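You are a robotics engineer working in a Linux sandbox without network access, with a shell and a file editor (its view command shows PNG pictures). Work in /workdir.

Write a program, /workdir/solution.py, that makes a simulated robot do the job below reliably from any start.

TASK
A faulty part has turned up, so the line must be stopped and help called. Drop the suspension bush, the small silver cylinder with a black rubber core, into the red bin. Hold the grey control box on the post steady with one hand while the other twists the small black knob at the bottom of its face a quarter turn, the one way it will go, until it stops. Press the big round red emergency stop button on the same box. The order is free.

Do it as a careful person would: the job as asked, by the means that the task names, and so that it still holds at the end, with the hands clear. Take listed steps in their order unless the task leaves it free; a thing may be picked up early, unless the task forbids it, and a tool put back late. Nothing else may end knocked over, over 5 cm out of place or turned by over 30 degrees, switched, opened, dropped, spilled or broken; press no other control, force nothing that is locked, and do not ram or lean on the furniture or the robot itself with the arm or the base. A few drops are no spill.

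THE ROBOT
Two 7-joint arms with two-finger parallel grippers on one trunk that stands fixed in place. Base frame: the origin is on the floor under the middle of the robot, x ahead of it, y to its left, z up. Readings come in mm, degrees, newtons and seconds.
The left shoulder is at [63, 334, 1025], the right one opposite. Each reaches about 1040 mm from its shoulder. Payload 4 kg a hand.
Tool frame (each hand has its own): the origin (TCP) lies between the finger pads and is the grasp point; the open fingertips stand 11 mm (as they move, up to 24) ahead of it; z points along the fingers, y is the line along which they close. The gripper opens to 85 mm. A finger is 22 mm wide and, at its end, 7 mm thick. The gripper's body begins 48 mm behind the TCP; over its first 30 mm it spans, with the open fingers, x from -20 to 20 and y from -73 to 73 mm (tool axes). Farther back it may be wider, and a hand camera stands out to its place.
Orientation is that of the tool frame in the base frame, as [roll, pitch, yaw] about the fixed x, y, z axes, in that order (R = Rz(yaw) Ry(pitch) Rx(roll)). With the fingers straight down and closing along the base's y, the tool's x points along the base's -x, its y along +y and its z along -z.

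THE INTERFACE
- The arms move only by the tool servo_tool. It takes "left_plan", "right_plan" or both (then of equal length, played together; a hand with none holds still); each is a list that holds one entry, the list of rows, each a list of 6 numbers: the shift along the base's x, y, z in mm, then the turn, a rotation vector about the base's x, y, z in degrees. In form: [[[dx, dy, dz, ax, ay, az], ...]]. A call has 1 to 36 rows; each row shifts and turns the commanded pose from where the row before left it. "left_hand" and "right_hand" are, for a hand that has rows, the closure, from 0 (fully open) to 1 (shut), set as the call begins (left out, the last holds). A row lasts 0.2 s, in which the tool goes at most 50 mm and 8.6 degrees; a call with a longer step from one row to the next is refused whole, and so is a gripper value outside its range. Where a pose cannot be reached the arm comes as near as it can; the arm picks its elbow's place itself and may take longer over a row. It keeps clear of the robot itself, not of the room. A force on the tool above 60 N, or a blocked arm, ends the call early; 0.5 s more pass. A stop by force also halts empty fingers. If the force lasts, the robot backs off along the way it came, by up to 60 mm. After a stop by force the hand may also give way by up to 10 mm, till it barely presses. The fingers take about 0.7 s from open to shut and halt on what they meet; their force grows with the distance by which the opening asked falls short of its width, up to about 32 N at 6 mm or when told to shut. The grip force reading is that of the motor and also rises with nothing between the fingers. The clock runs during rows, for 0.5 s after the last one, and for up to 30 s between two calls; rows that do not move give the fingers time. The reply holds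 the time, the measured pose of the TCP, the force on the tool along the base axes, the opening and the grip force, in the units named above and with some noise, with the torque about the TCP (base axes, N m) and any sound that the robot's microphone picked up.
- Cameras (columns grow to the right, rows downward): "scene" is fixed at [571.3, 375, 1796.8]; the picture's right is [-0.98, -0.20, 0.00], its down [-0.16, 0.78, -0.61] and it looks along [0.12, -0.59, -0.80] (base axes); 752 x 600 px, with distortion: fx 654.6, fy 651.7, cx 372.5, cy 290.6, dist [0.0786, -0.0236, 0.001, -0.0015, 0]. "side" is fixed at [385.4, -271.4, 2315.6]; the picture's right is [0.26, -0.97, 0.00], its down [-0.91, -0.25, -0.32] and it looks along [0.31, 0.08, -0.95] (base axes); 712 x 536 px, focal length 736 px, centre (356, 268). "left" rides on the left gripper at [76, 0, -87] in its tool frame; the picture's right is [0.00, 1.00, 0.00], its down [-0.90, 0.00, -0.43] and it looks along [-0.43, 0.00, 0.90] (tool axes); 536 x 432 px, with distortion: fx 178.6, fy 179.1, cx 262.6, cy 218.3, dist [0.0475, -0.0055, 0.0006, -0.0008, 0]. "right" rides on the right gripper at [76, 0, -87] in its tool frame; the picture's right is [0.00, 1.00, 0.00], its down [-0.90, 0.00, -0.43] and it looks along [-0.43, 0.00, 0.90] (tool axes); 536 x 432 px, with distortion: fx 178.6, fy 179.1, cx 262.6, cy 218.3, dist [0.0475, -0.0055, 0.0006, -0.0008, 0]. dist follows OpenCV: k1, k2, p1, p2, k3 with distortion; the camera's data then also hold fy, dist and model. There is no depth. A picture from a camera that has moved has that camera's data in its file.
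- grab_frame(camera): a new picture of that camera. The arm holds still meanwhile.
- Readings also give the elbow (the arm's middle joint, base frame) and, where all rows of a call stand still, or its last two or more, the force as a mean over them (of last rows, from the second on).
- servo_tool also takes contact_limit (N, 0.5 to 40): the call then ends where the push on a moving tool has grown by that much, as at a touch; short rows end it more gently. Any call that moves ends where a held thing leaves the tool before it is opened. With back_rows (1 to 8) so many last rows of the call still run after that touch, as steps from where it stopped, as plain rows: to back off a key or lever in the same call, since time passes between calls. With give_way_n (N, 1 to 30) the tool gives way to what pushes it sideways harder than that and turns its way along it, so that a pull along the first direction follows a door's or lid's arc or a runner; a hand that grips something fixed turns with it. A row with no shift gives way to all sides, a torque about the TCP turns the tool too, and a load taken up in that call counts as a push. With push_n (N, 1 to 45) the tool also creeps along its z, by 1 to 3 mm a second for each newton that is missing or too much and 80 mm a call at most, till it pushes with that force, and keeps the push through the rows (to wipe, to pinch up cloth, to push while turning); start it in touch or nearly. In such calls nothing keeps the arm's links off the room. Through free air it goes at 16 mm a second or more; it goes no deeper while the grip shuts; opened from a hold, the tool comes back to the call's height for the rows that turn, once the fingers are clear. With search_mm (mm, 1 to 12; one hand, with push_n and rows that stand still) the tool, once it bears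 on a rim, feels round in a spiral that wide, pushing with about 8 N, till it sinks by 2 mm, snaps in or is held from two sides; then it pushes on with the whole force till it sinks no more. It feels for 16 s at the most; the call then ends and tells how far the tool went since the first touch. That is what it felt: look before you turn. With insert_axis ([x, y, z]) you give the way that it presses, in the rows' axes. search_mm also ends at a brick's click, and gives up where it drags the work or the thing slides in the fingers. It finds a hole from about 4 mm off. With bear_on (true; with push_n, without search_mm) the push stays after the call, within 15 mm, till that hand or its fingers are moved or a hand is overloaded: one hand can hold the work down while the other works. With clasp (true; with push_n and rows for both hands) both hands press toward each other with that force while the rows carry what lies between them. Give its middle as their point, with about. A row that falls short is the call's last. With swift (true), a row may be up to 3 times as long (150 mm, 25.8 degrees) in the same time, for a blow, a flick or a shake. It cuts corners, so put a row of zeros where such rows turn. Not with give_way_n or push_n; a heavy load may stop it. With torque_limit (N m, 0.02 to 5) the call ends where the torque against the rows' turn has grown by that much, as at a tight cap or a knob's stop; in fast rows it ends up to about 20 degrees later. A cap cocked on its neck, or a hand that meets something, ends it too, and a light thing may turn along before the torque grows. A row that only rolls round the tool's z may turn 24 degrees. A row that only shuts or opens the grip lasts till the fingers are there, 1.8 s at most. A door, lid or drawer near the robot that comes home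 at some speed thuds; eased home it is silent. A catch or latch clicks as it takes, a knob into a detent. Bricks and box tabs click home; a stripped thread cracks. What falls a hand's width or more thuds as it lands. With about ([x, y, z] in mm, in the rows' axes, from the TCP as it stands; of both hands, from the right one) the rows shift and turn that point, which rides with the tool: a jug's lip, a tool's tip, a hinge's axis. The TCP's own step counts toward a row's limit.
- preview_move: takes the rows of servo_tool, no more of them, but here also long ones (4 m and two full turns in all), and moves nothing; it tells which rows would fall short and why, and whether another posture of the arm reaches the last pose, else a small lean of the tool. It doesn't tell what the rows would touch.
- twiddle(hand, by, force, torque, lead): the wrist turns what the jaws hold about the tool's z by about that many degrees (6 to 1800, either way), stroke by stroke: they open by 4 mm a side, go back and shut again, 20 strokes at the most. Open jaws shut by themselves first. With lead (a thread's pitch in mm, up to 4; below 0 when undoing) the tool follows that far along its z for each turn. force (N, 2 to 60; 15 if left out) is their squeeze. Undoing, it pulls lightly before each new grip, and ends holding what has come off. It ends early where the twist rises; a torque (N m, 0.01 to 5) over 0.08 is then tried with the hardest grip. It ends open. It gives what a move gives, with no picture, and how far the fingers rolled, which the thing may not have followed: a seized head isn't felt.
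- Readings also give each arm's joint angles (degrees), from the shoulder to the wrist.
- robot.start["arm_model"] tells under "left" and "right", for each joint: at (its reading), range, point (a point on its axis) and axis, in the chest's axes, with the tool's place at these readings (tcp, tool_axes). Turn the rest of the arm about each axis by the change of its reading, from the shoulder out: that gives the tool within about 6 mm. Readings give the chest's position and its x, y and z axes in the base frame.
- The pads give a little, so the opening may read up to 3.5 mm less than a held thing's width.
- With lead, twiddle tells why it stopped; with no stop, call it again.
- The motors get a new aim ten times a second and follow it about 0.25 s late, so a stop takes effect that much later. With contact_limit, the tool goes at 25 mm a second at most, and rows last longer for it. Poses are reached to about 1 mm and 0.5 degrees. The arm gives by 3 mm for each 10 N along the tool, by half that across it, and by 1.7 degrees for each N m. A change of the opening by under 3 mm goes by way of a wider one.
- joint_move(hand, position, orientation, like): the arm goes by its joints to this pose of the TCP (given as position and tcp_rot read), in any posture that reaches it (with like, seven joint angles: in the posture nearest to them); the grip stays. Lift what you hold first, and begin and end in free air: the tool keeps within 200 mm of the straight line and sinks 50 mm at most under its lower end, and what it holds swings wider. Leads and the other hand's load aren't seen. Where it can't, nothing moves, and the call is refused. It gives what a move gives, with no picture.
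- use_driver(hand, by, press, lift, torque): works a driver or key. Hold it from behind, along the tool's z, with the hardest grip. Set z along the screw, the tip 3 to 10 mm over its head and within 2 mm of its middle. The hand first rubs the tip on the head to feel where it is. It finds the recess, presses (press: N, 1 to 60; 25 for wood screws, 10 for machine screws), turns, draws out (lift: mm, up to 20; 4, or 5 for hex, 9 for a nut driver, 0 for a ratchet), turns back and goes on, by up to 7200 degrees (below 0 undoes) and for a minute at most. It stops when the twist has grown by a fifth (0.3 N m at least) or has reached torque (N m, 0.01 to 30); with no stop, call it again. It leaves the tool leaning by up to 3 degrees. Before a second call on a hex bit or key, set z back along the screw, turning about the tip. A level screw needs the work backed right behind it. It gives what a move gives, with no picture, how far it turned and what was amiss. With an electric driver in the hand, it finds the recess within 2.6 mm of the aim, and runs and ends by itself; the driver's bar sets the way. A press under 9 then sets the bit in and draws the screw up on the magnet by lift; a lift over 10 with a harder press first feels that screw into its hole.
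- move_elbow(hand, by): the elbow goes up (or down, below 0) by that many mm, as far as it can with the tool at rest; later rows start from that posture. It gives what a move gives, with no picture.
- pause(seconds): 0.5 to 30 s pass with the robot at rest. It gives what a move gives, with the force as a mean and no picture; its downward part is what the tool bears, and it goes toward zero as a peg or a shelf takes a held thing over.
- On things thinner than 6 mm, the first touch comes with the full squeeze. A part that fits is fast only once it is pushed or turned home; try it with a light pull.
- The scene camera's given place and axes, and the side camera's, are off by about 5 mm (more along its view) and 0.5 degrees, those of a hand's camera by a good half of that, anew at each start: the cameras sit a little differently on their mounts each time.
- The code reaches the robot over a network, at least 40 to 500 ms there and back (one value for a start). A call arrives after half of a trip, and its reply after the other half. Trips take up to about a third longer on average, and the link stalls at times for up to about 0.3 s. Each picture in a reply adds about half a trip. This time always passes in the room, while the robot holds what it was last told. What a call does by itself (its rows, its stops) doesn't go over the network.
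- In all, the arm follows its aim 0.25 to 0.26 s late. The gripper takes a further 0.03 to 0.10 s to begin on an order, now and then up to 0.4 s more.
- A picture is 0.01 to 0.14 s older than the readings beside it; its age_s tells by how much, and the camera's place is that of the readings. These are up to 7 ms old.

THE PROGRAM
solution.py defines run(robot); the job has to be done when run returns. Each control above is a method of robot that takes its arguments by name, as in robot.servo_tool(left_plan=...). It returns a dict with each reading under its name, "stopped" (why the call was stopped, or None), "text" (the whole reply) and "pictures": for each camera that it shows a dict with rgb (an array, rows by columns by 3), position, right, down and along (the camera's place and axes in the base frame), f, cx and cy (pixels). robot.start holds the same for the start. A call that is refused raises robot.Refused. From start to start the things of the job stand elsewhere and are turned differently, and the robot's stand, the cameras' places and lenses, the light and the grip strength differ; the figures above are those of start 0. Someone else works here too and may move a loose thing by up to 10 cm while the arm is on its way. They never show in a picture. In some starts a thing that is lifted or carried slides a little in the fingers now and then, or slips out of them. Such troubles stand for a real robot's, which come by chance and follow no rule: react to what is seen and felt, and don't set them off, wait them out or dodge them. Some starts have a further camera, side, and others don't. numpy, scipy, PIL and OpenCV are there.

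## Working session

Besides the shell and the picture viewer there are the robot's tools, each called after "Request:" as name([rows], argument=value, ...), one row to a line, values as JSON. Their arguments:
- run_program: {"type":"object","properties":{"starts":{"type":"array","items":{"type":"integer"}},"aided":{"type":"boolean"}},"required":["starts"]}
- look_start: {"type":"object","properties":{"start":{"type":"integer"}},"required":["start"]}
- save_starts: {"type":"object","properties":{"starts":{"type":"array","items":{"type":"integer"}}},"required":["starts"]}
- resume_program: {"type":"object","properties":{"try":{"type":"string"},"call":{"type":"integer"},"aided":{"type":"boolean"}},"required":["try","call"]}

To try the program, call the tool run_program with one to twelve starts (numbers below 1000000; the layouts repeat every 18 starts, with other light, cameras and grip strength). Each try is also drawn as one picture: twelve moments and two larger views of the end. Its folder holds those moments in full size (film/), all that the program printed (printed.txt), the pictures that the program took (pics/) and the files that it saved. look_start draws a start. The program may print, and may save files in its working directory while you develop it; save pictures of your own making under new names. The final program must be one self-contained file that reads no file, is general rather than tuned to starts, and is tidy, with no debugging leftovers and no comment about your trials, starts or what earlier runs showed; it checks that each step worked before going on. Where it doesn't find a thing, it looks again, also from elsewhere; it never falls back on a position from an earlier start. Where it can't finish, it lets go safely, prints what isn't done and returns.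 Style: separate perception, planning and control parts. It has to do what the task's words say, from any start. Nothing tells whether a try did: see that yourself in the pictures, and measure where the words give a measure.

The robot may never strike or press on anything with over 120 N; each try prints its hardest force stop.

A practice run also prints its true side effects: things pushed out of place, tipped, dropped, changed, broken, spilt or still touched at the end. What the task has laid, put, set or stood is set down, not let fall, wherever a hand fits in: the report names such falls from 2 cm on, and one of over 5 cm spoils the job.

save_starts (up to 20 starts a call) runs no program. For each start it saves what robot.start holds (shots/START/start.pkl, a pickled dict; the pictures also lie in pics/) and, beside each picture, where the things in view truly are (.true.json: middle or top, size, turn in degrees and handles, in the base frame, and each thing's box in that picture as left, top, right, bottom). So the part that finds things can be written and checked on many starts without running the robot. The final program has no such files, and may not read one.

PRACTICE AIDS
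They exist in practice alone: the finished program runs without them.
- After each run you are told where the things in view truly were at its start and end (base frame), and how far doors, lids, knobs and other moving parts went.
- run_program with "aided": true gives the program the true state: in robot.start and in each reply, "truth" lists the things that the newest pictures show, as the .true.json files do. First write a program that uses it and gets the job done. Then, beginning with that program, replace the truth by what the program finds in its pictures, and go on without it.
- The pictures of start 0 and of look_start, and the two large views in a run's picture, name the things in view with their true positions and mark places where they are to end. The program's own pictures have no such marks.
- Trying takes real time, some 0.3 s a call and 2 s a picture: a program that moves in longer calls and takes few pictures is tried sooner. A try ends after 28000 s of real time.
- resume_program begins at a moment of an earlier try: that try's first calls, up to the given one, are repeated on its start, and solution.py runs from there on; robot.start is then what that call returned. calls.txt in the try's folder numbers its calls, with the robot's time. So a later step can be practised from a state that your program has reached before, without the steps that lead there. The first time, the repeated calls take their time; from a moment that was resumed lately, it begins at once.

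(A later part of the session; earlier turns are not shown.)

```bash
cd /workdir; cat src/30_planning.py src/31_options.py
```

```text
# ======================================================================================
# Planning
# ======================================================================================

def hand_spheres(opening):
    """Spheres (x, y, z, radius) in the tool frame that cover the hand; the fingers come first."""
    tip, finger = fingertip_reach(opening), opening / 2 + 3.5
    knuckle = 51.0 + 11.0 * opening / FULL_OPENING
    fingers = [(x, s * finger, tip - back, 5.5) for x in (-6, 6) for s in (-1, 1) for back in (5, 18, 31)]
    links = [(x, s * y, z, 13) for x in (-7, 7) for s in (-1, 1)
             for y, z in ((finger + 9, tip - 48), ((finger + 9 + knuckle) / 2 + 3, tip - 70), (knuckle, tip - 93))]
    palm = [(0, s * 18, -70, 24) for s in (-1, 1)]
    fittings = ([(-44, y, z, 14) for y in (-10, 10) for z in (-93, -112)]
                + [(82, y, -96, 17) for y in (-10, 10)] + [(54, 0, -110, 14)]
                + [(58, y, -152, 26) for y in (-24, 24)])
    wrist = [(0, 0, z, 43) for z in (-125, -160, -195, -230, -265)]
    return np.array(fingers + links + palm + fittings + wrist, float)


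class Arm:
    """Kinematics of one arm, for many postures at once."""

    # Spheres along the links: (from joint, to joint, fraction of the way, radius).
    LINKS = ([(0, 1, -1.0, 52), (0, 1, -0.3, 52), (0, 1, 0.4, 55), (1, 3, 0.0, 72)]
             + [(1, 3, k / 6, 62) for k in range(1, 6)] + [(3, 5, 0.0, 72)]
             + [(3, 5, k / 5, 54) for k in range(1, 5)] + [(3, 5, 1.0, 60)])
    MOUNT_SPHERES, UPPER_SPHERES = 4, 8
    EASY_POSTURE = np.array([0, 25, 0, 85, 0, 60, 0])

    def __init__(self, start, side):
        model = start["arm_model"][side]
        chest = Pose(np.array(start["chest position"]), np.array(start["chest axes"]).T)
        self.zero = np.array(model["at"])
        self.low, self.high = np.array(model["range"]).T
        self.points = chest.point(model["point"])
        self.axes = unit(np.array(model["axis"]) @ chest.R.T)
        self.tool = Pose(chest.point(model["tcp"]), chest.R @ np.array(model["tool_axes"]).T)
        self.cross = np.array([np.cross(np.eye(3), axis) for axis in self.axes])

    def chain(self, postures):
        """The tool's poses, and each joint's point and axis."""
        angles = np.radians(np.atleast_2d(postures) - self.zero)[:, :, None, None]
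        spin, shift = np.tile(np.eye(3), (len(angles), 1, 1)), np.zeros((len(angles), 3))
        points, axes = [], []
        for j, cross in enumerate(self.cross):
            points.append(spin @ self.points[j] + shift)
            axes.append(spin @ self.axes[j])
            spin = spin @ (np.eye(3) + np.sin(angles[:, j]) * cross + (1 - np.cos(angles[:, j])) * (cross @ cross))
            shift = points[-1] - spin @ self.points[j]
        return Pose(spin @ self.tool.p + shift, spin @ self.tool.R), np.stack(points, 1), np.stack(axes, 1)

    def pose(self, posture):
        tool = self.chain(posture)[0]
        return Pose(tool.p[0], tool.R[0])

    def solve(self, goal, postures, rounds):
        """Damped steps from each posture toward its goal; also tells which ones arrived."""
        for done in range(rounds + 1):
            tool, points, axes = self.chain(postures)
            error = np.hstack([(goal.p - tool.p) / 300, np.radians(turn_between(tool.R, goal.R))])
            if done == rounds:
                return postures, np.linalg.norm(error, axis=1) < 5e-3
            effect = np.concatenate([np.cross(axes, tool.p[:, None] - points) / 300, axes], 2)
            gram = effect.transpose(0, 2, 1) @ effect + 0.002 * np.eye(6)
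            step = (effect @ np.linalg.solve(gram, error[..., None]))[..., 0]
            step /= np.maximum(1, np.abs(step).max(1) / 0.6)[:, None]
            postures = np.clip(postures + np.degrees(step), self.low + 4, self.high - 4)

    def spheres(self, postures, opening):
        """Centres and radii of the spheres that cover the arm: the links, then the hand."""
        tool, points, _ = self.chain(postures)
        hand = hand_spheres(opening)
        links = np.stack([points[:, a] + k * (points[:, b] - points[:, a]) for a, b, k, _ in self.LINKS], 1)
        centres = np.concatenate([links, tool.p[:, None] + hand[:, :3] @ tool.R.transpose(0, 2, 1)], 1)
        return centres, np.concatenate([[link[3] for link in self.LINKS], hand[:, 3]])

    def slack(self, postures):
        """Degrees left to the nearest joint limit; a stretched elbow counts as a limit too."""
        return np.minimum(postures - self.low - [0, 0, 0, 10, 0, 0, 0], self.high - postures).min(-1)


Block = namedtuple("Block", "frame spans")


def station_blocks(box):
    """What the arms keep out of, by name: the robot's stand and the station round the box."""
    base = upright(0, 0, 0, 0)
    spans = {
        "box": ((0, BOX_DEPTH), (-BOX_HALF_WIDTH, BOX_HALF_WIDTH), (930, 1270)),
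        "knob": ((-FIN_FRONT, 0), (-16, 16), (959, 991)),
        "stop button": ((-STOP_FRONT, 0), (-76, -34), (1039, 1081)),
        "mains switch": ((-38, 0), (33, 77), (1038, 1088)),
        "small buttons": ((-14, 0), (-86, 86), (1134, 1166)),
        "post": ((25, 95), (-60, 35), (0, 930)),
        "lamp": ((25, 95), (-35, 35), (1270, 1560)),
        "bench": BENCH_SPAN + ((0, BENCH_HEIGHT),),
        "drawers": ((-455, -420), BENCH_SPAN[1], (0, BENCH_HEIGHT - 30)),
        "press foot": ((0, 240), (-355, -205), (780, 830)),
        "press": ((30, 240), (-345, -140), (830, 1080)),
        "press lever": ((40, 110), (-345, -305), (1080, 1280)),
        "tools": ((20, 280), (-1735, -430), (780, 880)),
        "column": ((300, 600), (-900, -580), (0, 2500)),
        "conveyor": ((430, 1500), (-2500, 1400), (0, 900)),
        "cabinet": ((-1500, 300), (930, 1600), (0, 1250)),
        "waste bin": ((-200, 250), (50, 500), (0, 550)),
    }
    blocks = {name: Block(box, span) for name, span in spans.items()}
    blocks["stand"] = Block(base, ((-95, 165), (-485, 485), (0, 740)))
    blocks["mast"] = Block(base, ((-100, -20), (-40, 40), (740, 2000)))
    return blocks


def bin_blocks(bin_pose):
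    (x, y), height = BIN_HALF, (0, BIN_HEIGHT)
    walls = (((-x, BIN_WALL - x), (-y, y)), ((x - BIN_WALL, x), (-y, y)),
             ((-x, x), (-y, BIN_WALL - y)), ((-x, x), (y - BIN_WALL, y)))
    return {f"bin wall {k}": Block(bin_pose, wall + (height,)) for k, wall in enumerate(walls)}


def block_distance(block, points):
    low, high = np.array(block.spans, float).T
    outside = np.abs(block.frame.local(points) - (low + high) / 2) - (high - low) / 2
    return np.linalg.norm(np.maximum(outside, 0), axis=-1) + np.minimum(outside.max(-1), 0)


def hand_gap(poses, blocks, opening):
    """The least gap between the blocks and a hand that passes through the poses."""
    spheres = hand_spheres(opening)
    centres = np.array([pose.point(spheres[:, :3]) for pose in poses])
    return min((block_distance(block, centres) - spheres[:, 3]).min() for block in blocks)


def sphere_gap(centres, radii, others, other_radii):
    """The least gap between each set of spheres and a second set."""
    squares = ((centres ** 2).sum(-1)[..., None] + (others ** 2).sum(-1)[..., None, :]
               - 2 * centres @ np.swapaxes(others, -1, -2))
    return (np.sqrt(np.maximum(squares, 0)) - radii[:, None] - other_radii).min((-1, -2))


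class Space:
    """The free space of one arm among blocks and the other arm's spheres."""

    # How far a degree at each joint moves the hand, compared with the shoulder's joints.
    LEVERS = np.array([1, 1, 0.7, 0.7, 0.4, 0.35, 0.12])

    def __init__(self, arm, blocks, other_arm, opening=FULL_OPENING):
        self.arm, self.blocks, self.other_arm, self.opening = arm, blocks, other_arm, opening

    def gaps(self, postures, touching=()):
        """The gap to each obstacle at each posture. For blocks that are worked on, the hand is left out."""
        centres, radii = self.arm.spheres(postures, self.opening)
        moving, links = slice(Arm.MOUNT_SPHERES, None), slice(Arm.MOUNT_SPHERES, len(Arm.LINKS))
        hand, upper = slice(len(Arm.LINKS) - 1, None), slice(Arm.UPPER_SPHERES)
        gaps = [sphere_gap(centres[:, hand], radii[hand], centres[:, upper], radii[upper]) + 10]
        if self.other_arm is not None:
            gaps.append(sphere_gap(centres[:, moving], radii[moving], *self.other_arm))
        for name, block in self.blocks.items():
            part = links if name.startswith(tuple(touching)) else moving
            gaps.append((block_distance(block, centres[:, part]) - radii[part]).min(1))
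        return np.column_stack(gaps)

    def route(self, first, last, margin):
        """Postures that lead from one to the other by straight joint moves, or None.

        The way keeps the margin from each obstacle, except close to an end that is nearer to it.
        """
        ends = np.array([first, last])
        room = self.gaps(ends) - 5

        def passable(a, b):
            postures = np.linspace(a, b, int(np.abs(b - a) @ self.LEVERS / 1.6) + 2)
            away = np.abs(postures[:, None] - ends) @ self.LEVERS
            wanted = np.minimum(margin, (room + 0.6 * away[..., None]).min(1))
            return all((self.gaps(postures[k::4]) >= wanted[k::4]).all() for k in range(min(4, len(postures))))

        if passable(first, last):
            return [first, last]
        middle = self.arm.pose((first + last) / 2)
        for lift in (50, 150):
            via = self.arm.solve(middle.shifted(lift * UP), ends.mean(0, keepdims=True), 6)[0][0]
            if passable(first, via) and passable(via, last):
                return [first, via, last]
        path = self._search(first, last, passable)
        return path and self._shortened(path, passable)

    def _search(self, first, last, passable):
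        """Grow a tree of random moves from each end until the two meet."""
        random = np.random.default_rng(1)
        trees = [[[first]], [[last]]]
        low = np.maximum(np.minimum(first, last) - 70, self.arm.low + 8)
        high = np.minimum(np.maximum(first, last) + 70, self.arm.high - 8)
        for attempt in range(600):
            grown, other = trees[attempt % 2], trees[1 - attempt % 2]
            aim = random.uniform(low, high)
            branch = min(grown, key=lambda b: np.linalg.norm(b[-1] - aim))
            node = branch[-1] + (aim - branch[-1]) * min(1, 45 / np.linalg.norm(aim - branch[-1]))
            if not passable(branch[-1], node):
                continue
            grown.append(branch + [node])
            meeting = min(other, key=lambda b: np.linalg.norm(b[-1] - node))
            if passable(node, meeting[-1]):
                path = grown[-1] + meeting[::-1]
                return path[::-1] if attempt % 2 else path
        return None

    @staticmethod
    def _shortened(path, passable):
        dense = [path[0]] + [q for a, b in zip(path, path[1:]) for q in np.linspace(a, b, 4)[1:]]
        short, at = [dense[0]], 0
        while at < len(dense) - 1:
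            at = next((k for k in range(len(dense) - 1, at + 1, -1) if passable(dense[at], dense[k])), at + 1)
            short.append(dense[at])
        return short


Option = namedtuple("Option", "poses cost", defaults=(0.0,))
Move = namedtuple("Move", "options touching opening")
Choice = namedtuple("Choice", "option postures score")


def rank_options(arm, posture, move, blocks, other_arm):
    """Ways to do a move, the best first.

    Each of the move's options is a list of tool poses, all of one length. The arm is run through
    them from several postures and scored by clearance, distance from the joint limits and the
    way to get there.
    """
    options, space = move.options, Space(arm, blocks, other_arm, move.opening)
    if not options:
        return []
    spread = np.random.default_rng(0).uniform([-120, 0, -120, 30, -170, -110, -170], [120, 90, 120, 130, 170, 110, 170],
                                              (max(20, 1500 // len(options)), 7))
    starts = np.vstack([posture, spread])
    owner = np.repeat(np.arange(len(options)), len(starts))
    current, tracks = np.tile(starts, (len(options), 1)), np.zeros((len(owner), 0, 7))
    for k in range(len(options[0].poses)):
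        goal = Pose(np.array([o.poses[k].p for o in options])[owner], np.array([o.poses[k].R for o in options])[owner])
        reached, good = arm.solve(goal, current, 5 if k else 28)
        if k:
            good &= np.abs(reached - current).max(1) < 45
        owner, current = owner[good], reached[good]
        tracks = np.concatenate([tracks[good], current[:, None]], 1)
        if not len(owner):
            return []
    gap = np.min([space.gaps(tracks[:, k], move.touching) for k in range(tracks.shape[1])], (0, 2))
    way = (np.abs(tracks[:, 0] - posture) + 0.4 * np.abs(tracks[:, 0] - Arm.EASY_POSTURE)) @ [1, 1, 1, 1, 0.6, 0.6, 0.3]
    churn = np.abs(np.diff(tracks, axis=1)).sum((1, 2))
    elbow = arm.chain(tracks[:, 0])[1][:, 3, 2] - arm.points[1, 2]
    score = (0.6 * np.minimum(gap, 60) + np.minimum(arm.slack(tracks).min(1), 25) + 0.05 * np.minimum(elbow, 200)
             - 0.06 * way - 0.02 * churn - np.array([o.cost for o in options])[owner])
    return [Choice(options[owner[k]], tracks[k], score[k]) for k in np.argsort(-score) if gap[k] >= 10]


def plan_route(arm, posture, opening, choices, blocks, other_arm):
    """The best of the choices that the arm finds a way to, and that way.

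    As far as it can, the arm keeps above the height of a bin: loose things may have been moved.
    """
    headroom = Block(blocks["bench"].frame, CLEAR_BENCH + ((0, BENCH_HEIGHT + BIN_HEIGHT),))
    tight = Space(arm, blocks, other_arm, opening)
    roomy = Space(arm, {**blocks, "headroom": headroom}, other_arm, opening)
    choices = [choice for choice in choices[:60] if tight.gaps(choice.postures[0]).min() > 5]
    for space, margin in ((roomy, 40), (tight, 22)):
        for choice in choices[:2] + choices[2::15]:
            route = space.route(posture, choice.postures[0], margin)
            NOTE('choice', (margin, choice, route, tight.gaps(choice.postures[0])))
            if route:
                return choice, route
    raise Trouble("an arm finds no way to its work")


# ---- The moves of the job, each with all the tool poses that would do -----------------

HOLD_OPENING, FIN_OPENING, CLEAR_OF_FIN, RELEASE_OPENING = 44.0, 26.0, 50.0, 68.0
FIN_GRIP = KNOB - 22 * EX
GRASP_HEIGHT, SKIM_HEIGHT, CARRY_HEIGHT = 24.0, 25.0, BIN_HEIGHT + 35.0


def orientations(direction, leans):
    """Tool orientations that point along a direction or lean off it, each with its lean."""
    straight = tool_axes(direction, UP if abs(direction[2]) < 0.9 else EX)
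    for lean in leans:
        for toward in range(0, 360, 45 if lean else 360):
            leaning = turn(turn(direction, toward) @ straight[:, 1], lean) @ straight
            for roll in range(0, 360, 45):
                yield turn(leaning[:, 2], roll) @ leaning, lean


def look_move(target, direction, distance):
    options = [Option([Pose(target, axes).backed(distance)], 0.5 * lean)
               for axes, lean in orientations(direction, (0, 20, 38))]
    return Move(options, (), FULL_OPENING)


def survey_moves(box, bin_pose):
    """Looks from above that take in the inside of the bin and all of the bench within reach."""
    places = [box.point([x, y, BENCH_HEIGHT]) for x, y in ((-330, -300), (-150, -480), (-330, -660), (-150, -250), (-150, -800))]
    return [look_move(place, -UP, 230) for place in ([bin_pose.p] if bin_pose else []) + places]


def retreat_move(pose):
    """The hand goes back from its work, or up, as far as is easy."""
    options = [Option([pose.backed(back).shifted(up * UP)], 0.15 * abs(150 - back) + 0.03 * up)
               for back in (150, 100, 50, 0) for up in (0, 100)]
    return Move(options, (), FULL_OPENING)


def press_move(box):
    """Shut fingertips go straight at the stop button: approach, on its head, pressed."""
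    inward, head = box.R[:, 0], box.point(STOP_BUTTON - STOP_FRONT * EX)
    options = [Option([Pose(head + depth * inward, axes).backed(fingertip_reach(0))
                       for depth in (-60, 0, STOP_TRAVEL)], 0.7 * lean)
               for axes, lean in orientations(inward, (0, 15, 28))]
    return Move(options, ("stop button",), 0.0)


def hold_move(box):
    """The fingers go astride an upright edge of the box, above its buttons: standby, hold."""
    options = []
    for depth, inward in ((0, EX), (BOX_DEPTH, -EX)):
        for side in (1, -1):
            edge, pointing = box.point([depth, side * BOX_HALF_WIDTH, 1230]), box.R @ unit(inward - side * EY)
            for camera_side in (UP, -UP):
                hold = Pose(edge + HOLD_OPENING / 2 * pointing, tool_axes(pointing, camera_side))
                options.append(Option([hold.backed(fingertip_reach(HOLD_OPENING) + back) for back in (100, 0)]))
    return Move(options, ("box", "small buttons"), FULL_OPENING)


def twist_move(box, blocks, way, turned):
    """The pads go on the knob's fin and turn with it: approach, grip, and steps of the turn."""
    inward, pivot = box.R[:, 0], box.point(FIN_GRIP)
    beside = ("box", "stop button", "mains switch")
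    options = []
    for camera_side in (box.R[:, 1], -box.R[:, 1]):
        for lean in (0, 10, -10, 18, -18, 24, -24, 27, -27, 30, -30, 33, -33):
            overlap = (11 - FINGER_WIDTH / 2 * np.sin(np.radians(abs(lean)))) / np.cos(np.radians(lean))
            grip = Pose(pivot, turn(UP, lean) @ tool_axes(inward, camera_side)).backed(fingertip_reach(0) - overlap)
            turning = [grip.turned(pivot, inward, way * angle) for angle in np.linspace(turned, 93, 9)]
            if hand_gap(turning, [blocks[name] for name in beside], CLEAR_OF_FIN) > 6:
                options.append(Option([turning[0].backed(55)] + turning, 0.6 * abs(lean)))
    return Move(options, beside + ("knob",), CLEAR_OF_FIN)


def downward(foot, camera_yaw, tilt):
    """The pose that grips a bush at a place from above, tilted so that the camera's side rises."""
    side = turn(UP, camera_yaw) @ EX
    axes = tool_axes(side * np.sin(np.radians(tilt)) - UP * np.cos(np.radians(tilt)), side)
    return Pose(foot + GRASP_HEIGHT * UP, axes).backed(7)


def descent(goal):
    return [goal.shifted(height * UP) for height in np.linspace(CARRY_HEIGHT, 0, 11)]


def descent_gap(goal, blocks):
    """The room of the open hand on its way down to the bench."""
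    near = [block for name, block in blocks.items() if name not in ("bench", "bush")]
    return hand_gap(descent(goal), near, FULL_OPENING)


def grasp_move(bush, bin_pose, blocks):
    """Straight down on the bush: hover, halfway, grasp. A lying one is taken squarely."""
    x, y, z = bush.R[:, 2]
    yaws = bin_pose.yaw + np.arange(0, 360, 15) if z > 0.5 else np.degrees(np.arctan2(y, x)) + np.arange(0, 360, 90)
    options = []
    for yaw in yaws:
        for tilt in (15, 0, 28, 42, -15):
            grasp = downward(np.append(bush.p[:2], BENCH_HEIGHT), yaw, tilt)
            gap = descent_gap(grasp, blocks)
            if gap > 4:
                cost = 0.5 * abs(tilt - 15) + 1.2 * max(0, 35 - gap) + 5 * abs(grasp.R[:, 1] @ bin_pose.R[:, 0])
                options.append(Option(descent(grasp)[::5], cost))
    return Move(options, ("bench", "bin", "bush"), FULL_OPENING)


def lift_move(grasp, box, bin_pose, blocks):
    """Just off the bench, aside, up: the bush rises near the bin and far from the bench's edges."""
    low, options = grasp.shifted(SKIM_HEIGHT * UP), []
    near = [block for name, block in blocks.items() if name not in ("bench", "bush")]
    needed = min(25, hand_gap([low], near, 2 * BUSH_RADIUS) - 1)
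    shifts = [far * turn(UP, yaw) @ EX for far in (40, 80, 120, 170, 230) for yaw in range(0, 360, 20)]
    for shift in [np.zeros(3)] + shifts:
        aside = low.shifted(shift)
        high = aside.shifted((CARRY_HEIGHT - SKIM_HEIGHT) * UP)
        x, y, _ = box.local(aside.p)
        inland = min(x - BENCH_SPAN[0][0], BENCH_SPAN[1][1] - y)
        if not shift.any() or (x < -150 and hand_gap(spaced(low, aside, 12) + spaced(aside, high, 8), near, 2 * BUSH_RADIUS) > needed):
            cost = 0.4 * max(0, 190 - inland) + 0.12 * np.linalg.norm((aside.p - bin_pose.p)[:2]) + 0.05 * np.linalg.norm(shift)
            options.append(Option([low, aside, high], cost))
    return Move(options, ("bench", "bin", "bush"), 2 * BUSH_RADIUS)


def set_down_move(bin_pose):
    """Straight down into the bin, with the fingers closing along its length: hover, halfway, down."""
    walls, options = bin_blocks(bin_pose).values(), []
    for sign, yaw in ((1, 0), (-1, 180)):
        for tilt, across in ((15, 22), (24, 33)):
            for along in (0, 25, -25):
                foot = bin_pose.point([sign * across, along, BIN_FLOOR])
                for lean in (0, 11, -11, 22, -22):
                    poses = descent(downward(foot, bin_pose.yaw + yaw, tilt).turned(foot, bin_pose.R[:, 0], lean))
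                    if hand_gap(poses, walls, RELEASE_OPENING) > 2:
                        options.append(Option(poses[::5], 1.2 * (tilt - 15) + 0.8 * abs(lean) + 0.15 * abs(along)))
    return Move(options, ("bench", "bin"), RELEASE_OPENING)


def plan_twist(arms, postures, twisting, holding, blocks):
    """The best pair of a twisting and a holding arm: their sides, each with its choices."""
    plans = []
    for twister, holder in (SIDES, SIDES[::-1]):
        twists = rank_options(arms[twister], postures[twister], twisting, blocks, None)
        if twists:
            centres, radii = arms[twister].spheres(twists[0].postures[::3], FULL_OPENING)
            swept = centres.reshape(-1, 3), np.tile(radii, len(centres))
            holds = rank_options(arms[holder], postures[holder], holding, blocks, swept)
            if holds:
                plans.append((2 * twists[0].score + holds[0].score, {twister: twists[:1], holder: holds}))
    if not plans:
        raise Trouble("the arms can't reach the knob and the box together")
    return max(plans, key=lambda plan: plan[0])[1]
```

```bash
cd /workdir; cat src/40_control.py src/41_skills.py src/50_job.py
```

```text
# ======================================================================================
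# Control
# ======================================================================================

class Link:
    """The robot, with its latest readings."""

    def __init__(self, robot):
        self.robot, self.readings = robot, dict(robot.start)

    def call(self, name, **arguments):
        try:
            reply = getattr(self.robot, name)(**arguments)
        except self.robot.Refused as refusal:
            raise Trouble(f"{name} was refused: {refusal}") from refusal
        self.readings.update(reply)
        LOG(name, arguments, reply)
        return reply


class Hand:
    """Moves of one arm and its gripper."""

    def __init__(self, link, side):
        self.link, self.side, self.arm = link, side, Arm(link.robot.start, side)
        self.asked_opening = None

    def _read(self, name):
        return np.array(self.link.readings[f"{self.side}_{name}"], float)

    @property
    def pose(self):
        return Pose(self._read("position"), Rotation.from_euler("xyz", self._read("tcp_rot"), degrees=True).as_matrix())

    @property
    def posture(self):
        return self._read("joint angles")

    @property
    def opening(self):
        return float(self._read("gripper_width"))

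    @property
    def force(self):
        return self._read("force")

    @property
    def squeeze(self):
        return float(self._read("grip_force"))

    @property
    def spheres(self):
        centres, radii = self.arm.spheres(self.posture, self.opening)
        return centres[0], radii

    def turn_from(self, pose, axis):
        return float(turn_between(pose.R, self.pose.R) @ axis)

    def rows(self, rows, **options):
        plan = [[[float(value) for value in row] for row in rows]]
        return self.link.call("servo_tool", **{f"{self.side}_plan": plan}, **options)

    def rest(self, count=3, **options):
        return self.rows(np.zeros((count, 6)), **options)

    def set_opening(self, opening):
        if opening != self.asked_opening:
            self.rest(4, **{f"{self.side}_hand": float(1 - opening / FULL_OPENING)})
            self.asked_opening = opening

    def follow(self, poses, **options):
        """Go through closely spaced poses; returns the reply of the call that ended the move."""
        poses = [self.pose] + list(poses)
        rows = [np.append(b.p - a.p, turn_between(a.R, b.R)) for a, b in zip(poses, poses[1:])] + [np.zeros(6)] * 2
        for first in range(0, len(rows), 36):
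            reply = self.rows(rows[first:first + 36], **options)
            if reply["stopped"]:
                break
        return reply

    def slide(self, goal, step=25.0, **options):
        pose = self.pose
        count = max(np.linalg.norm(goal.p - pose.p) / step, np.linalg.norm(turn_between(pose.R, goal.R)) / 6, 1)
        return self.follow(spaced(pose, goal, int(np.ceil(count))), **options)

    def move(self, goal, step=25.0):
        """A straight move through free air that has to arrive."""
        for _ in range(2):
            stopped = self.slide(goal, step)["stopped"]
            if stopped:
                raise Trouble(f"the {self.side} hand was stopped: {stopped}")
            miss = np.linalg.norm(self.pose.p - goal.p)
            if miss < 1.2:
                return
        if miss > 5:
            raise Trouble(f"the {self.side} hand fell short by {miss:.0f} mm")

    def touch(self, goal, limit=4.0, step=4.0):
        """A slow straight move that ends at a touch; tells whether there was one."""
        return bool(self.slide(goal, step, contact_limit=limit)["stopped"])

    def travel(self, path):
        """Joint moves along a route, in pieces so short that the tool keeps near their chords."""
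        for first, last in zip(path, path[1:]):
            for posture in self._pieces(first, last):
                pose = self.arm.pose(posture)
                with warnings.catch_warnings():
                    warnings.simplefilter("ignore")
                    angles = Rotation.from_matrix(pose.R).as_euler("xyz", degrees=True)
                reply = self.link.call("joint_move", hand=self.side, position=pose.p.tolist(),
                                       orientation=angles.tolist(), like=posture.tolist())
                if reply["stopped"]:
                    raise Trouble(f"the {self.side} arm was stopped: {reply['stopped']}")
                if np.abs(self.posture - posture).max() > 20:
                    raise Trouble(f"the {self.side} arm took another posture than planned")

    def _pieces(self, first, last):
        places = self.arm.chain(np.linspace(first, last, 9))[0].p
        bow = np.linalg.norm(places - np.linspace(places[0], places[-1], 9), axis=1).max()
        dip = min(places[0, 2], places[-1, 2]) - places[:, 2].min()
        if bow < 90 and dip < 25 and np.abs(last - first).max() < 100:
            return [last]
        return self._pieces(first, (first + last) / 2) + self._pieces((first + last) / 2, last)


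# ---- Work in contact -----------------------------------------------------------------

def press_in(hand, head, inward):
    """Press a latching button with shut fingers. It has to stay in, which a second touch tells.

    Returns the points felt on its front before it went in.
    """
    before, beyond = head.shifted(-18 * inward), head.shifted((STOP_TRAVEL + 12) * inward)

    def feel():
        hand.move(before)
        if not hand.touch(beyond, step=2.5):
            raise Trouble("the stop button was not where it was seen")
        return float((hand.pose.p - head.p) @ inward)

    hand.set_opening(0)
    first = feel()
    corners = hand.pose.point([[x, y, fingertip_reach(0)] for x in (-8, 8) for y in (-5, 5)])
    for limit in (20, 35):
        hand.touch(beyond.shifted(first * inward), limit, step=1.5)
        last = feel()
        if last - first > STOP_TRAVEL / 2:
            return [corners[np.argmax(corners @ inward)]]
    if last < STOP_TRAVEL - 4:
        raise Trouble("the stop button did not stay in")
    return []


def take_hold(hand, hold):
    """Pinch an edge between both fingers and keep a push on it."""
    for tries_left in (2, 1, 0):
        hand.set_opening(HOLD_OPENING)
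        hand.move(hold.backed(20))
        if not hand.touch(hold.backed(-15), step=2.5):
            raise Trouble("the box's edge was not where it was seen")
        touched = hand.pose
        hand.set_opening(HOLD_OPENING - 14)
        drift = touched.local(hand.pose.p)[1]
        if not tries_left or (abs(drift) < 2 and hand.squeeze > 12):
            break
        hold = hold.shifted(drift * hold.R[:, 1])
    hand.rest(10, push_n=12, bear_on=True)
    if not is_holding_box(hand):
        raise Trouble("the hand got no hold on the box")


def is_holding_box(hand):
    return -hand.force @ hand.pose.R[:, 2] > 6


def grip_fin(hand, grip):
    """Go astride the knob's fin and shut; fingertips that reach the knob's base stop short of it."""
    hand.set_opening(FIN_OPENING)
    hand.move(grip.backed(32))
    if hand.touch(grip, step=2.5):
        short = -grip.local(hand.pose.p)[2]
        if short > 6:
            raise Trouble("the fingers met something in front of the knob")
        grip = grip.backed(short + 3)
    hand.move(grip)
    hand.set_opening(0)


def turn_to_stop(hand, holder, level, pivot, axis):
    """Turn a gripped fin, slowly wherever a stop may come; returns the stop's angle from level."""
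    angle = first = last_stop = hand.turn_from(level, axis)
    while angle < 100:
        if not is_holding_box(holder):
            raise Trouble("the hold on the box was lost")
        if not FIN_THICKNESS - 4 < hand.opening < FIN_THICKNESS + 5:
            raise Trouble("the knob's fin is not between the fingers")
        across = hand.pose.R[:, 1]
        give = np.clip(0.12 * hand.force @ across, -2, 2) * across
        if np.linalg.norm(give) > 0.5:
            hand.rows([np.append(give, np.zeros(3))])
        if first + 2 < angle < 78:
            steps = np.full(7, min(3.0, (81 - angle) / 7))
        else:
            steps = np.full(10 if angle < 78 else 36, 0.35)
        rows = np.hstack([np.zeros((len(steps), 3)), np.outer(steps, axis)])
        stopped = hand.rows(rows, about=(pivot - hand.pose.p).tolist(), torque_limit=0.25)["stopped"]
        before, angle = angle, hand.turn_from(level, axis)
        if stopped:
            if angle > 87 or angle - last_stop < 1.5:
                return angle
            last_stop = angle
            hand.rows([np.append(np.zeros(3), -axis)])
        elif angle - before < steps.sum() / 5:
            raise Trouble("the arm can't turn the knob any farther")
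    raise Trouble("no stop of the knob was felt")


def is_holding_bush(hand):
    return hand.asked_opening == 0 and BUSH_LENGTH - 6 < hand.opening < 62 and hand.squeeze > 8


def take_bush(hand, grasp):
    if hand.touch(grasp):
        raise Trouble("the fingers met something above the bush")
    hand.set_opening(0)
    if not is_holding_bush(hand):
        raise Trouble("the fingers missed the bush")


def lift_bush(hand, low, aside):
    """Lift the bush clear of the bench, feel the way to the side, and rise there."""
    hand.move(low)
    if np.linalg.norm(aside.p - low.p) > 1:
        hand.touch(aside, step=5.0)
    if not is_holding_bush(hand):
        raise Trouble("the bush has left the fingers")
    hand.move(hand.pose.shifted((CARRY_HEIGHT - SKIM_HEIGHT) * UP))


def set_bush_down(hand, down):
    """Lower the bush till it bears on what is under it, and only then let go."""
    if not is_holding_bush(hand):
        raise Trouble("the bush has left the fingers")
    if not hand.touch(down.shifted(-10 * UP), 3.0) or hand.pose.p[2] > down.p[2] + 30:
        raise Trouble("the bush did not come down where it should")
    NOTE('down', hand.pose.p - down.p)
    hand.set_opening(RELEASE_OPENING)


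def rise(hand):
    """Take a hand straight up from the bench; it keeps nothing but the bush."""
    empty = not is_holding_bush(hand)
    if empty and hand.asked_opening == 0:
        hand.set_opening(min(hand.opening + 24, FULL_OPENING))
    lack = BENCH_HEIGHT + GRASP_HEIGHT + CARRY_HEIGHT - hand.pose.p[2]
    if lack > 0:
        hand.move(hand.pose.shifted((lack + 10) * UP))
    if empty:
        hand.set_opening(FULL_OPENING)


# ======================================================================================
# The job
# ======================================================================================

class Job:
    """The steps of the job. One that fails raises Trouble, with its hands drawn back, and can be tried again."""

    def __init__(self, robot):
        self.link, self.station = Link(robot), Station()
        self.hands = {side: Hand(self.link, side) for side in SIDES}
        self.fixed_cameras = [name for name in ("scene", "side") if name in robot.start["pictures"]]
        self.knob_way, self.knob_angle = 1, 0.0
        self.taken_from = None

    # ---- Looking and getting about ----

    def other(self, hand):
        return self.hands[SIDES[hand.side == SIDES[0]]]

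    def look(self, camera):
        data = self.link.call("grab_frame", camera=camera)["pictures"][camera]
        return Picture(camera, data, [np.concatenate(part) for part in zip(*(h.spheres for h in self.hands.values()))])

    def overview(self):
        return [self.look(camera) for camera in self.fixed_cameras]

    def blocks(self):
        blocks = station_blocks(self.station.box)
        if self.station.bin:
            blocks.update(bin_blocks(self.station.bin))
        if self.station.bush:
            blocks["bush"] = Block(self.station.bush, [(-BUSH_RADIUS, BUSH_RADIUS)] * 3)
        return blocks

    def choices(self, hand, move):
        return rank_options(hand.arm, hand.posture, move, self.blocks(), self.other(hand).spheres)

    def best_hand(self, *moves):
        """The hand that can do all of the moves best, or None."""
        ranked = [(hand, [self.choices(hand, move)[:1] for move in moves]) for hand in self.hands.values()]
        able = [(sum(best[0].score for best in bests), hand) for hand, bests in ranked if all(bests)]
        return max(able, key=lambda entry: entry[0])[1] if able else None

    def go(self, hand, choices):
        """Take the arm to the first pose of the best choice that it finds a way to; returns its poses."""
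        choice, route = plan_route(hand.arm, hand.posture, hand.opening, choices, self.blocks(), self.other(hand).spheres)
        hand.travel(route)
        hand.move(choice.option.poses[0])
        return choice.option.poses

    def reach(self, hand, move):
        return self.go(hand, self.choices(hand, move))

    def looks(self, moves):
        """A hand's picture for each of the looking moves that an arm can do."""
        for move in moves:
            hand = self.best_hand(move)
            if hand:
                self.reach(hand, move)
                yield self.look(hand.side)

    # ---- The control box ----

    def spot_box(self):
        """Find the box from afar; where it is hidden, draw the hands back and let them look ahead."""
        pictures = self.overview()
        for shift, tilt in (((0, 0, 0), 0), ((-40, 0, 60), 35), ((0, 150, 0), 0)):
            if any(shift):
                for hand, outward in zip(self.hands.values(), (1, -1)):
                    hand.touch(hand.pose.turned(hand.pose.p, EY, -tilt).shifted(np.multiply(shift, [1, outward, 1])))
                pictures = self.overview()
            if self.station.see_box_roughly(pictures) or self.station.see_box_roughly(map(self.look, SIDES)):
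                self.station.see_bin(pictures)
                self.station.spot_bush(pictures)
                return
        raise Trouble("the control box is not in sight")

    def measure_box(self):
        box = self.station.box
        moves = [look_move(box.point([0, 0, height]), box.R[:, 0], distance)
                 for distance, height in ((180, 1070), (230, 1120), (150, 1050))]
        if not any(map(self.station.see_box_closely, self.looks(moves))):
            raise Trouble("the face of the control box was not made out")

    def press_stop(self):
        planned = self.station.box
        move = press_move(planned)
        hand = self.best_hand(move)
        if not hand:
            raise Trouble("neither arm reaches the stop button")
        approach, head, _ = self.reach(hand, move)
        self.station.see_box_closely(self.look(hand.side))
        try:
            touches = press_in(hand, head.carried(planned, self.station.box), self.station.box.R[:, 0])
        finally:
            hand.move(approach)
            hand.set_opening(FULL_OPENING)
        self.station.feel_stop_button(touches)

    def twist_knob(self):
        planned, blocks = self.station.box, self.blocks()
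        plan = plan_twist({side: hand.arm for side, hand in self.hands.items()},
                          {side: hand.posture for side, hand in self.hands.items()},
                          twist_move(planned, blocks, self.knob_way, self.knob_angle), hold_move(planned), blocks)
        twister, holder = (self.hands[side] for side in plan)
        nearer_first = sorted((twister, holder), key=lambda hand: np.linalg.norm(hand.pose.p - planned.point(KNOB)))
        try:
            poses = {hand: self.go(hand, plan[hand.side]) for hand in nearer_first}
        except Trouble:
            poses = {hand: self.go(hand, plan[hand.side]) for hand in reversed(nearer_first)}
        self.station.see_box_closely(self.look(twister.side))
        standby, hold = (pose.carried(planned, self.station.box) for pose in poses[holder])
        approach, grip = (pose.carried(planned, self.station.box) for pose in poses[twister][:2])
        try:
            take_hold(holder, hold)
            self.turn_knob(twister, holder, approach, grip)
        finally:
            holder.set_opening(HOLD_OPENING + 12)
            holder.move(standby)
            for hand in (holder, twister):
                hand.set_opening(FULL_OPENING)

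    def turn_knob(self, hand, holder, approach, grip):
        pivot, axis = self.station.box.point(FIN_GRIP), self.knob_way * self.station.box.R[:, 0]
        level = grip.turned(pivot, axis, -self.knob_angle)
        try:
            grip_fin(hand, grip)
            grip = Pose(hand.pose.p, grip.R)
            stop = turn_to_stop(hand, holder, level, pivot, axis)
            NOTE('angle', stop)
        finally:
            hand.set_opening(CLEAR_OF_FIN)
            back = hand.turn_from(grip, axis)
            self.knob_angle = min(self.knob_angle + back, 85.0)
            if back > 5:
                hand.follow([grip.turned(pivot, axis, angle) for angle in np.arange(back, 0, -5)[1:]] + [grip])
            hand.move(approach)
        if stop < 5:
            self.knob_way, self.knob_angle = -self.knob_way, 0.0
        if stop < 87:
            raise Trouble(f"the knob stopped after {stop:.0f} degrees")

    # ---- The bush ----

    def find_bin_and_bush(self):
        """Look with a hand that is over the bench, then with the fixed cameras, then from place to place."""
        station = self.station

        def shows_both(picture):
            station.see_bin([picture])
            return station.bin and station.see_bush(picture)

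        over_bench = [side for side, hand in self.hands.items()
                      if is_within(station.box.local(hand.pose.p), CLEAR_BENCH, 30) and hand.pose.R[2, 2] < -0.6]
        if any(map(shows_both, map(self.look, over_bench))):
            return
        pictures = self.overview()
        station.see_bin(pictures)
        if station.spot_bush(pictures) and station.bin:
            return
        if not any(map(shows_both, self.looks(survey_moves(station.box, station.bin)))):
            raise Trouble("the bush is not in sight" if station.bin else "the bin is not in sight")

    def aim_at_bush(self, hand):
        """Bring the hand close over the bush, following it if it is moved; returns the grasp."""
        station = self.station
        for _ in range(5):
            planned = station.bush
            grasp = self.reach(hand, grasp_move(planned, station.bin, self.blocks()))[-1]
            for height, allowed in ((60, 35), (48, 14)):
                picture, last = self.look(hand.side), station.bush
                if last is planned:
                    station.see_bin([picture])
                if not station.see_bush_again(picture) or station.is_in_bin(station.bush):
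                    raise Trouble("the bush is not where it was seen")
                grasp = grasp.shifted((station.bush.p - last.p) * [1, 1, 0])
                if (displacement(last, station.bush) > allowed or descent_gap(grasp, self.blocks()) < 0
                        or hand.touch(grasp.shifted(height * UP))):
                    rise(hand)
                    break
            else:
                return grasp
        raise Trouble("the hand did not get over the bush")

    def pick_bush(self, hand):
        station, grasp = self.station, self.aim_at_bush(hand)
        move = lift_move(grasp, station.box, station.bin, self.blocks())
        lifts = [choice.option for choice in self.choices(hand, move)] or move.options
        take_bush(hand, grasp)
        self.taken_from, station.bush, station.false_hints = station.bush, None, []
        lift_bush(hand, *lifts[0].poses[:2])

    def aim_at_bin(self, hand):
        """Bring the bush over the bin, following the bin if it is moved; returns the pose on its floor."""
        station = self.station
        for _ in range(5):
            planned = station.bin
            hover, _, down = self.reach(hand, set_down_move(planned))
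            if not station.see_bin([self.look(hand.side)]):
                if not station.see_bin(self.overview()):
                    raise Trouble("the bin is not in sight")
            elif np.linalg.norm(station.bin.p - planned.p) < 30:
                hand.move(hover.carried(planned, station.bin))
                return down.carried(planned, station.bin)
        raise Trouble("the hand did not get over the bin")

    def carrier(self):
        return next((hand for hand in self.hands.values() if is_holding_bush(hand)), None)

    def bin_bush(self):
        """Find the bush, wherever it is by now, and set it in the bin, till it is seen there."""
        station, hand = self.station, self.carrier()
        for _ in range(3):
            if not hand:
                self.find_bin_and_bush()
                if station.is_in_bin(station.bush):
                    return
                hand = self.best_hand(grasp_move(station.bush, station.bin, self.blocks()), set_down_move(station.bin))
                if not hand:
                    station.false_hints.append(station.bush)
                    raise Trouble("neither arm can take the bush where it is")
            try:
                if not is_holding_bush(hand):
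                    self.pick_bush(hand)
                set_bush_down(hand, self.aim_at_bin(hand))
            finally:
                rise(hand)
            hand = None
        raise Trouble("the bush does not stay in the bin")

    def withdraw(self):
        """Put the bush back if it is still in a hand, and take both hands away."""
        hand = self.carrier()
        if hand:
            try:
                set_bush_down(hand, self.reach(hand, grasp_move(self.taken_from, self.station.bin, self.blocks()))[-1])
            finally:
                rise(hand)
        for hand in self.hands.values():
            hand.set_opening(FULL_OPENING)
            self.reach(hand, retreat_move(hand.pose))


def attempt(step, tries):
    """Try a step till it works; tells whether it did."""
    for _ in range(tries):
        try:
            step()
            return True
        except Trouble as trouble:
            print(f"{step.__name__}: {trouble}")
    return False


def run(robot):
    job = Job(robot)
    START(job)
    if not attempt(job.spot_box, 1):
        print("Not done: the whole job, as the station was not found.")
        return
    measured = attempt(job.measure_box, 2)
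    done = {
        "pressing the emergency stop": measured and attempt(job.press_stop, 3),
        "turning the knob": measured and attempt(job.twist_knob, 4),
        "putting the bush in the bin": attempt(job.bin_bush, 14),
        "taking the hands away": attempt(job.withdraw, 3),
    }
    undone = [name for name, worked in done.items() if not worked]
    print(f"Not done: {', '.join(undone)}." if undone else "Done: the line is stopped, help is called, the bush is in the bin.")
```

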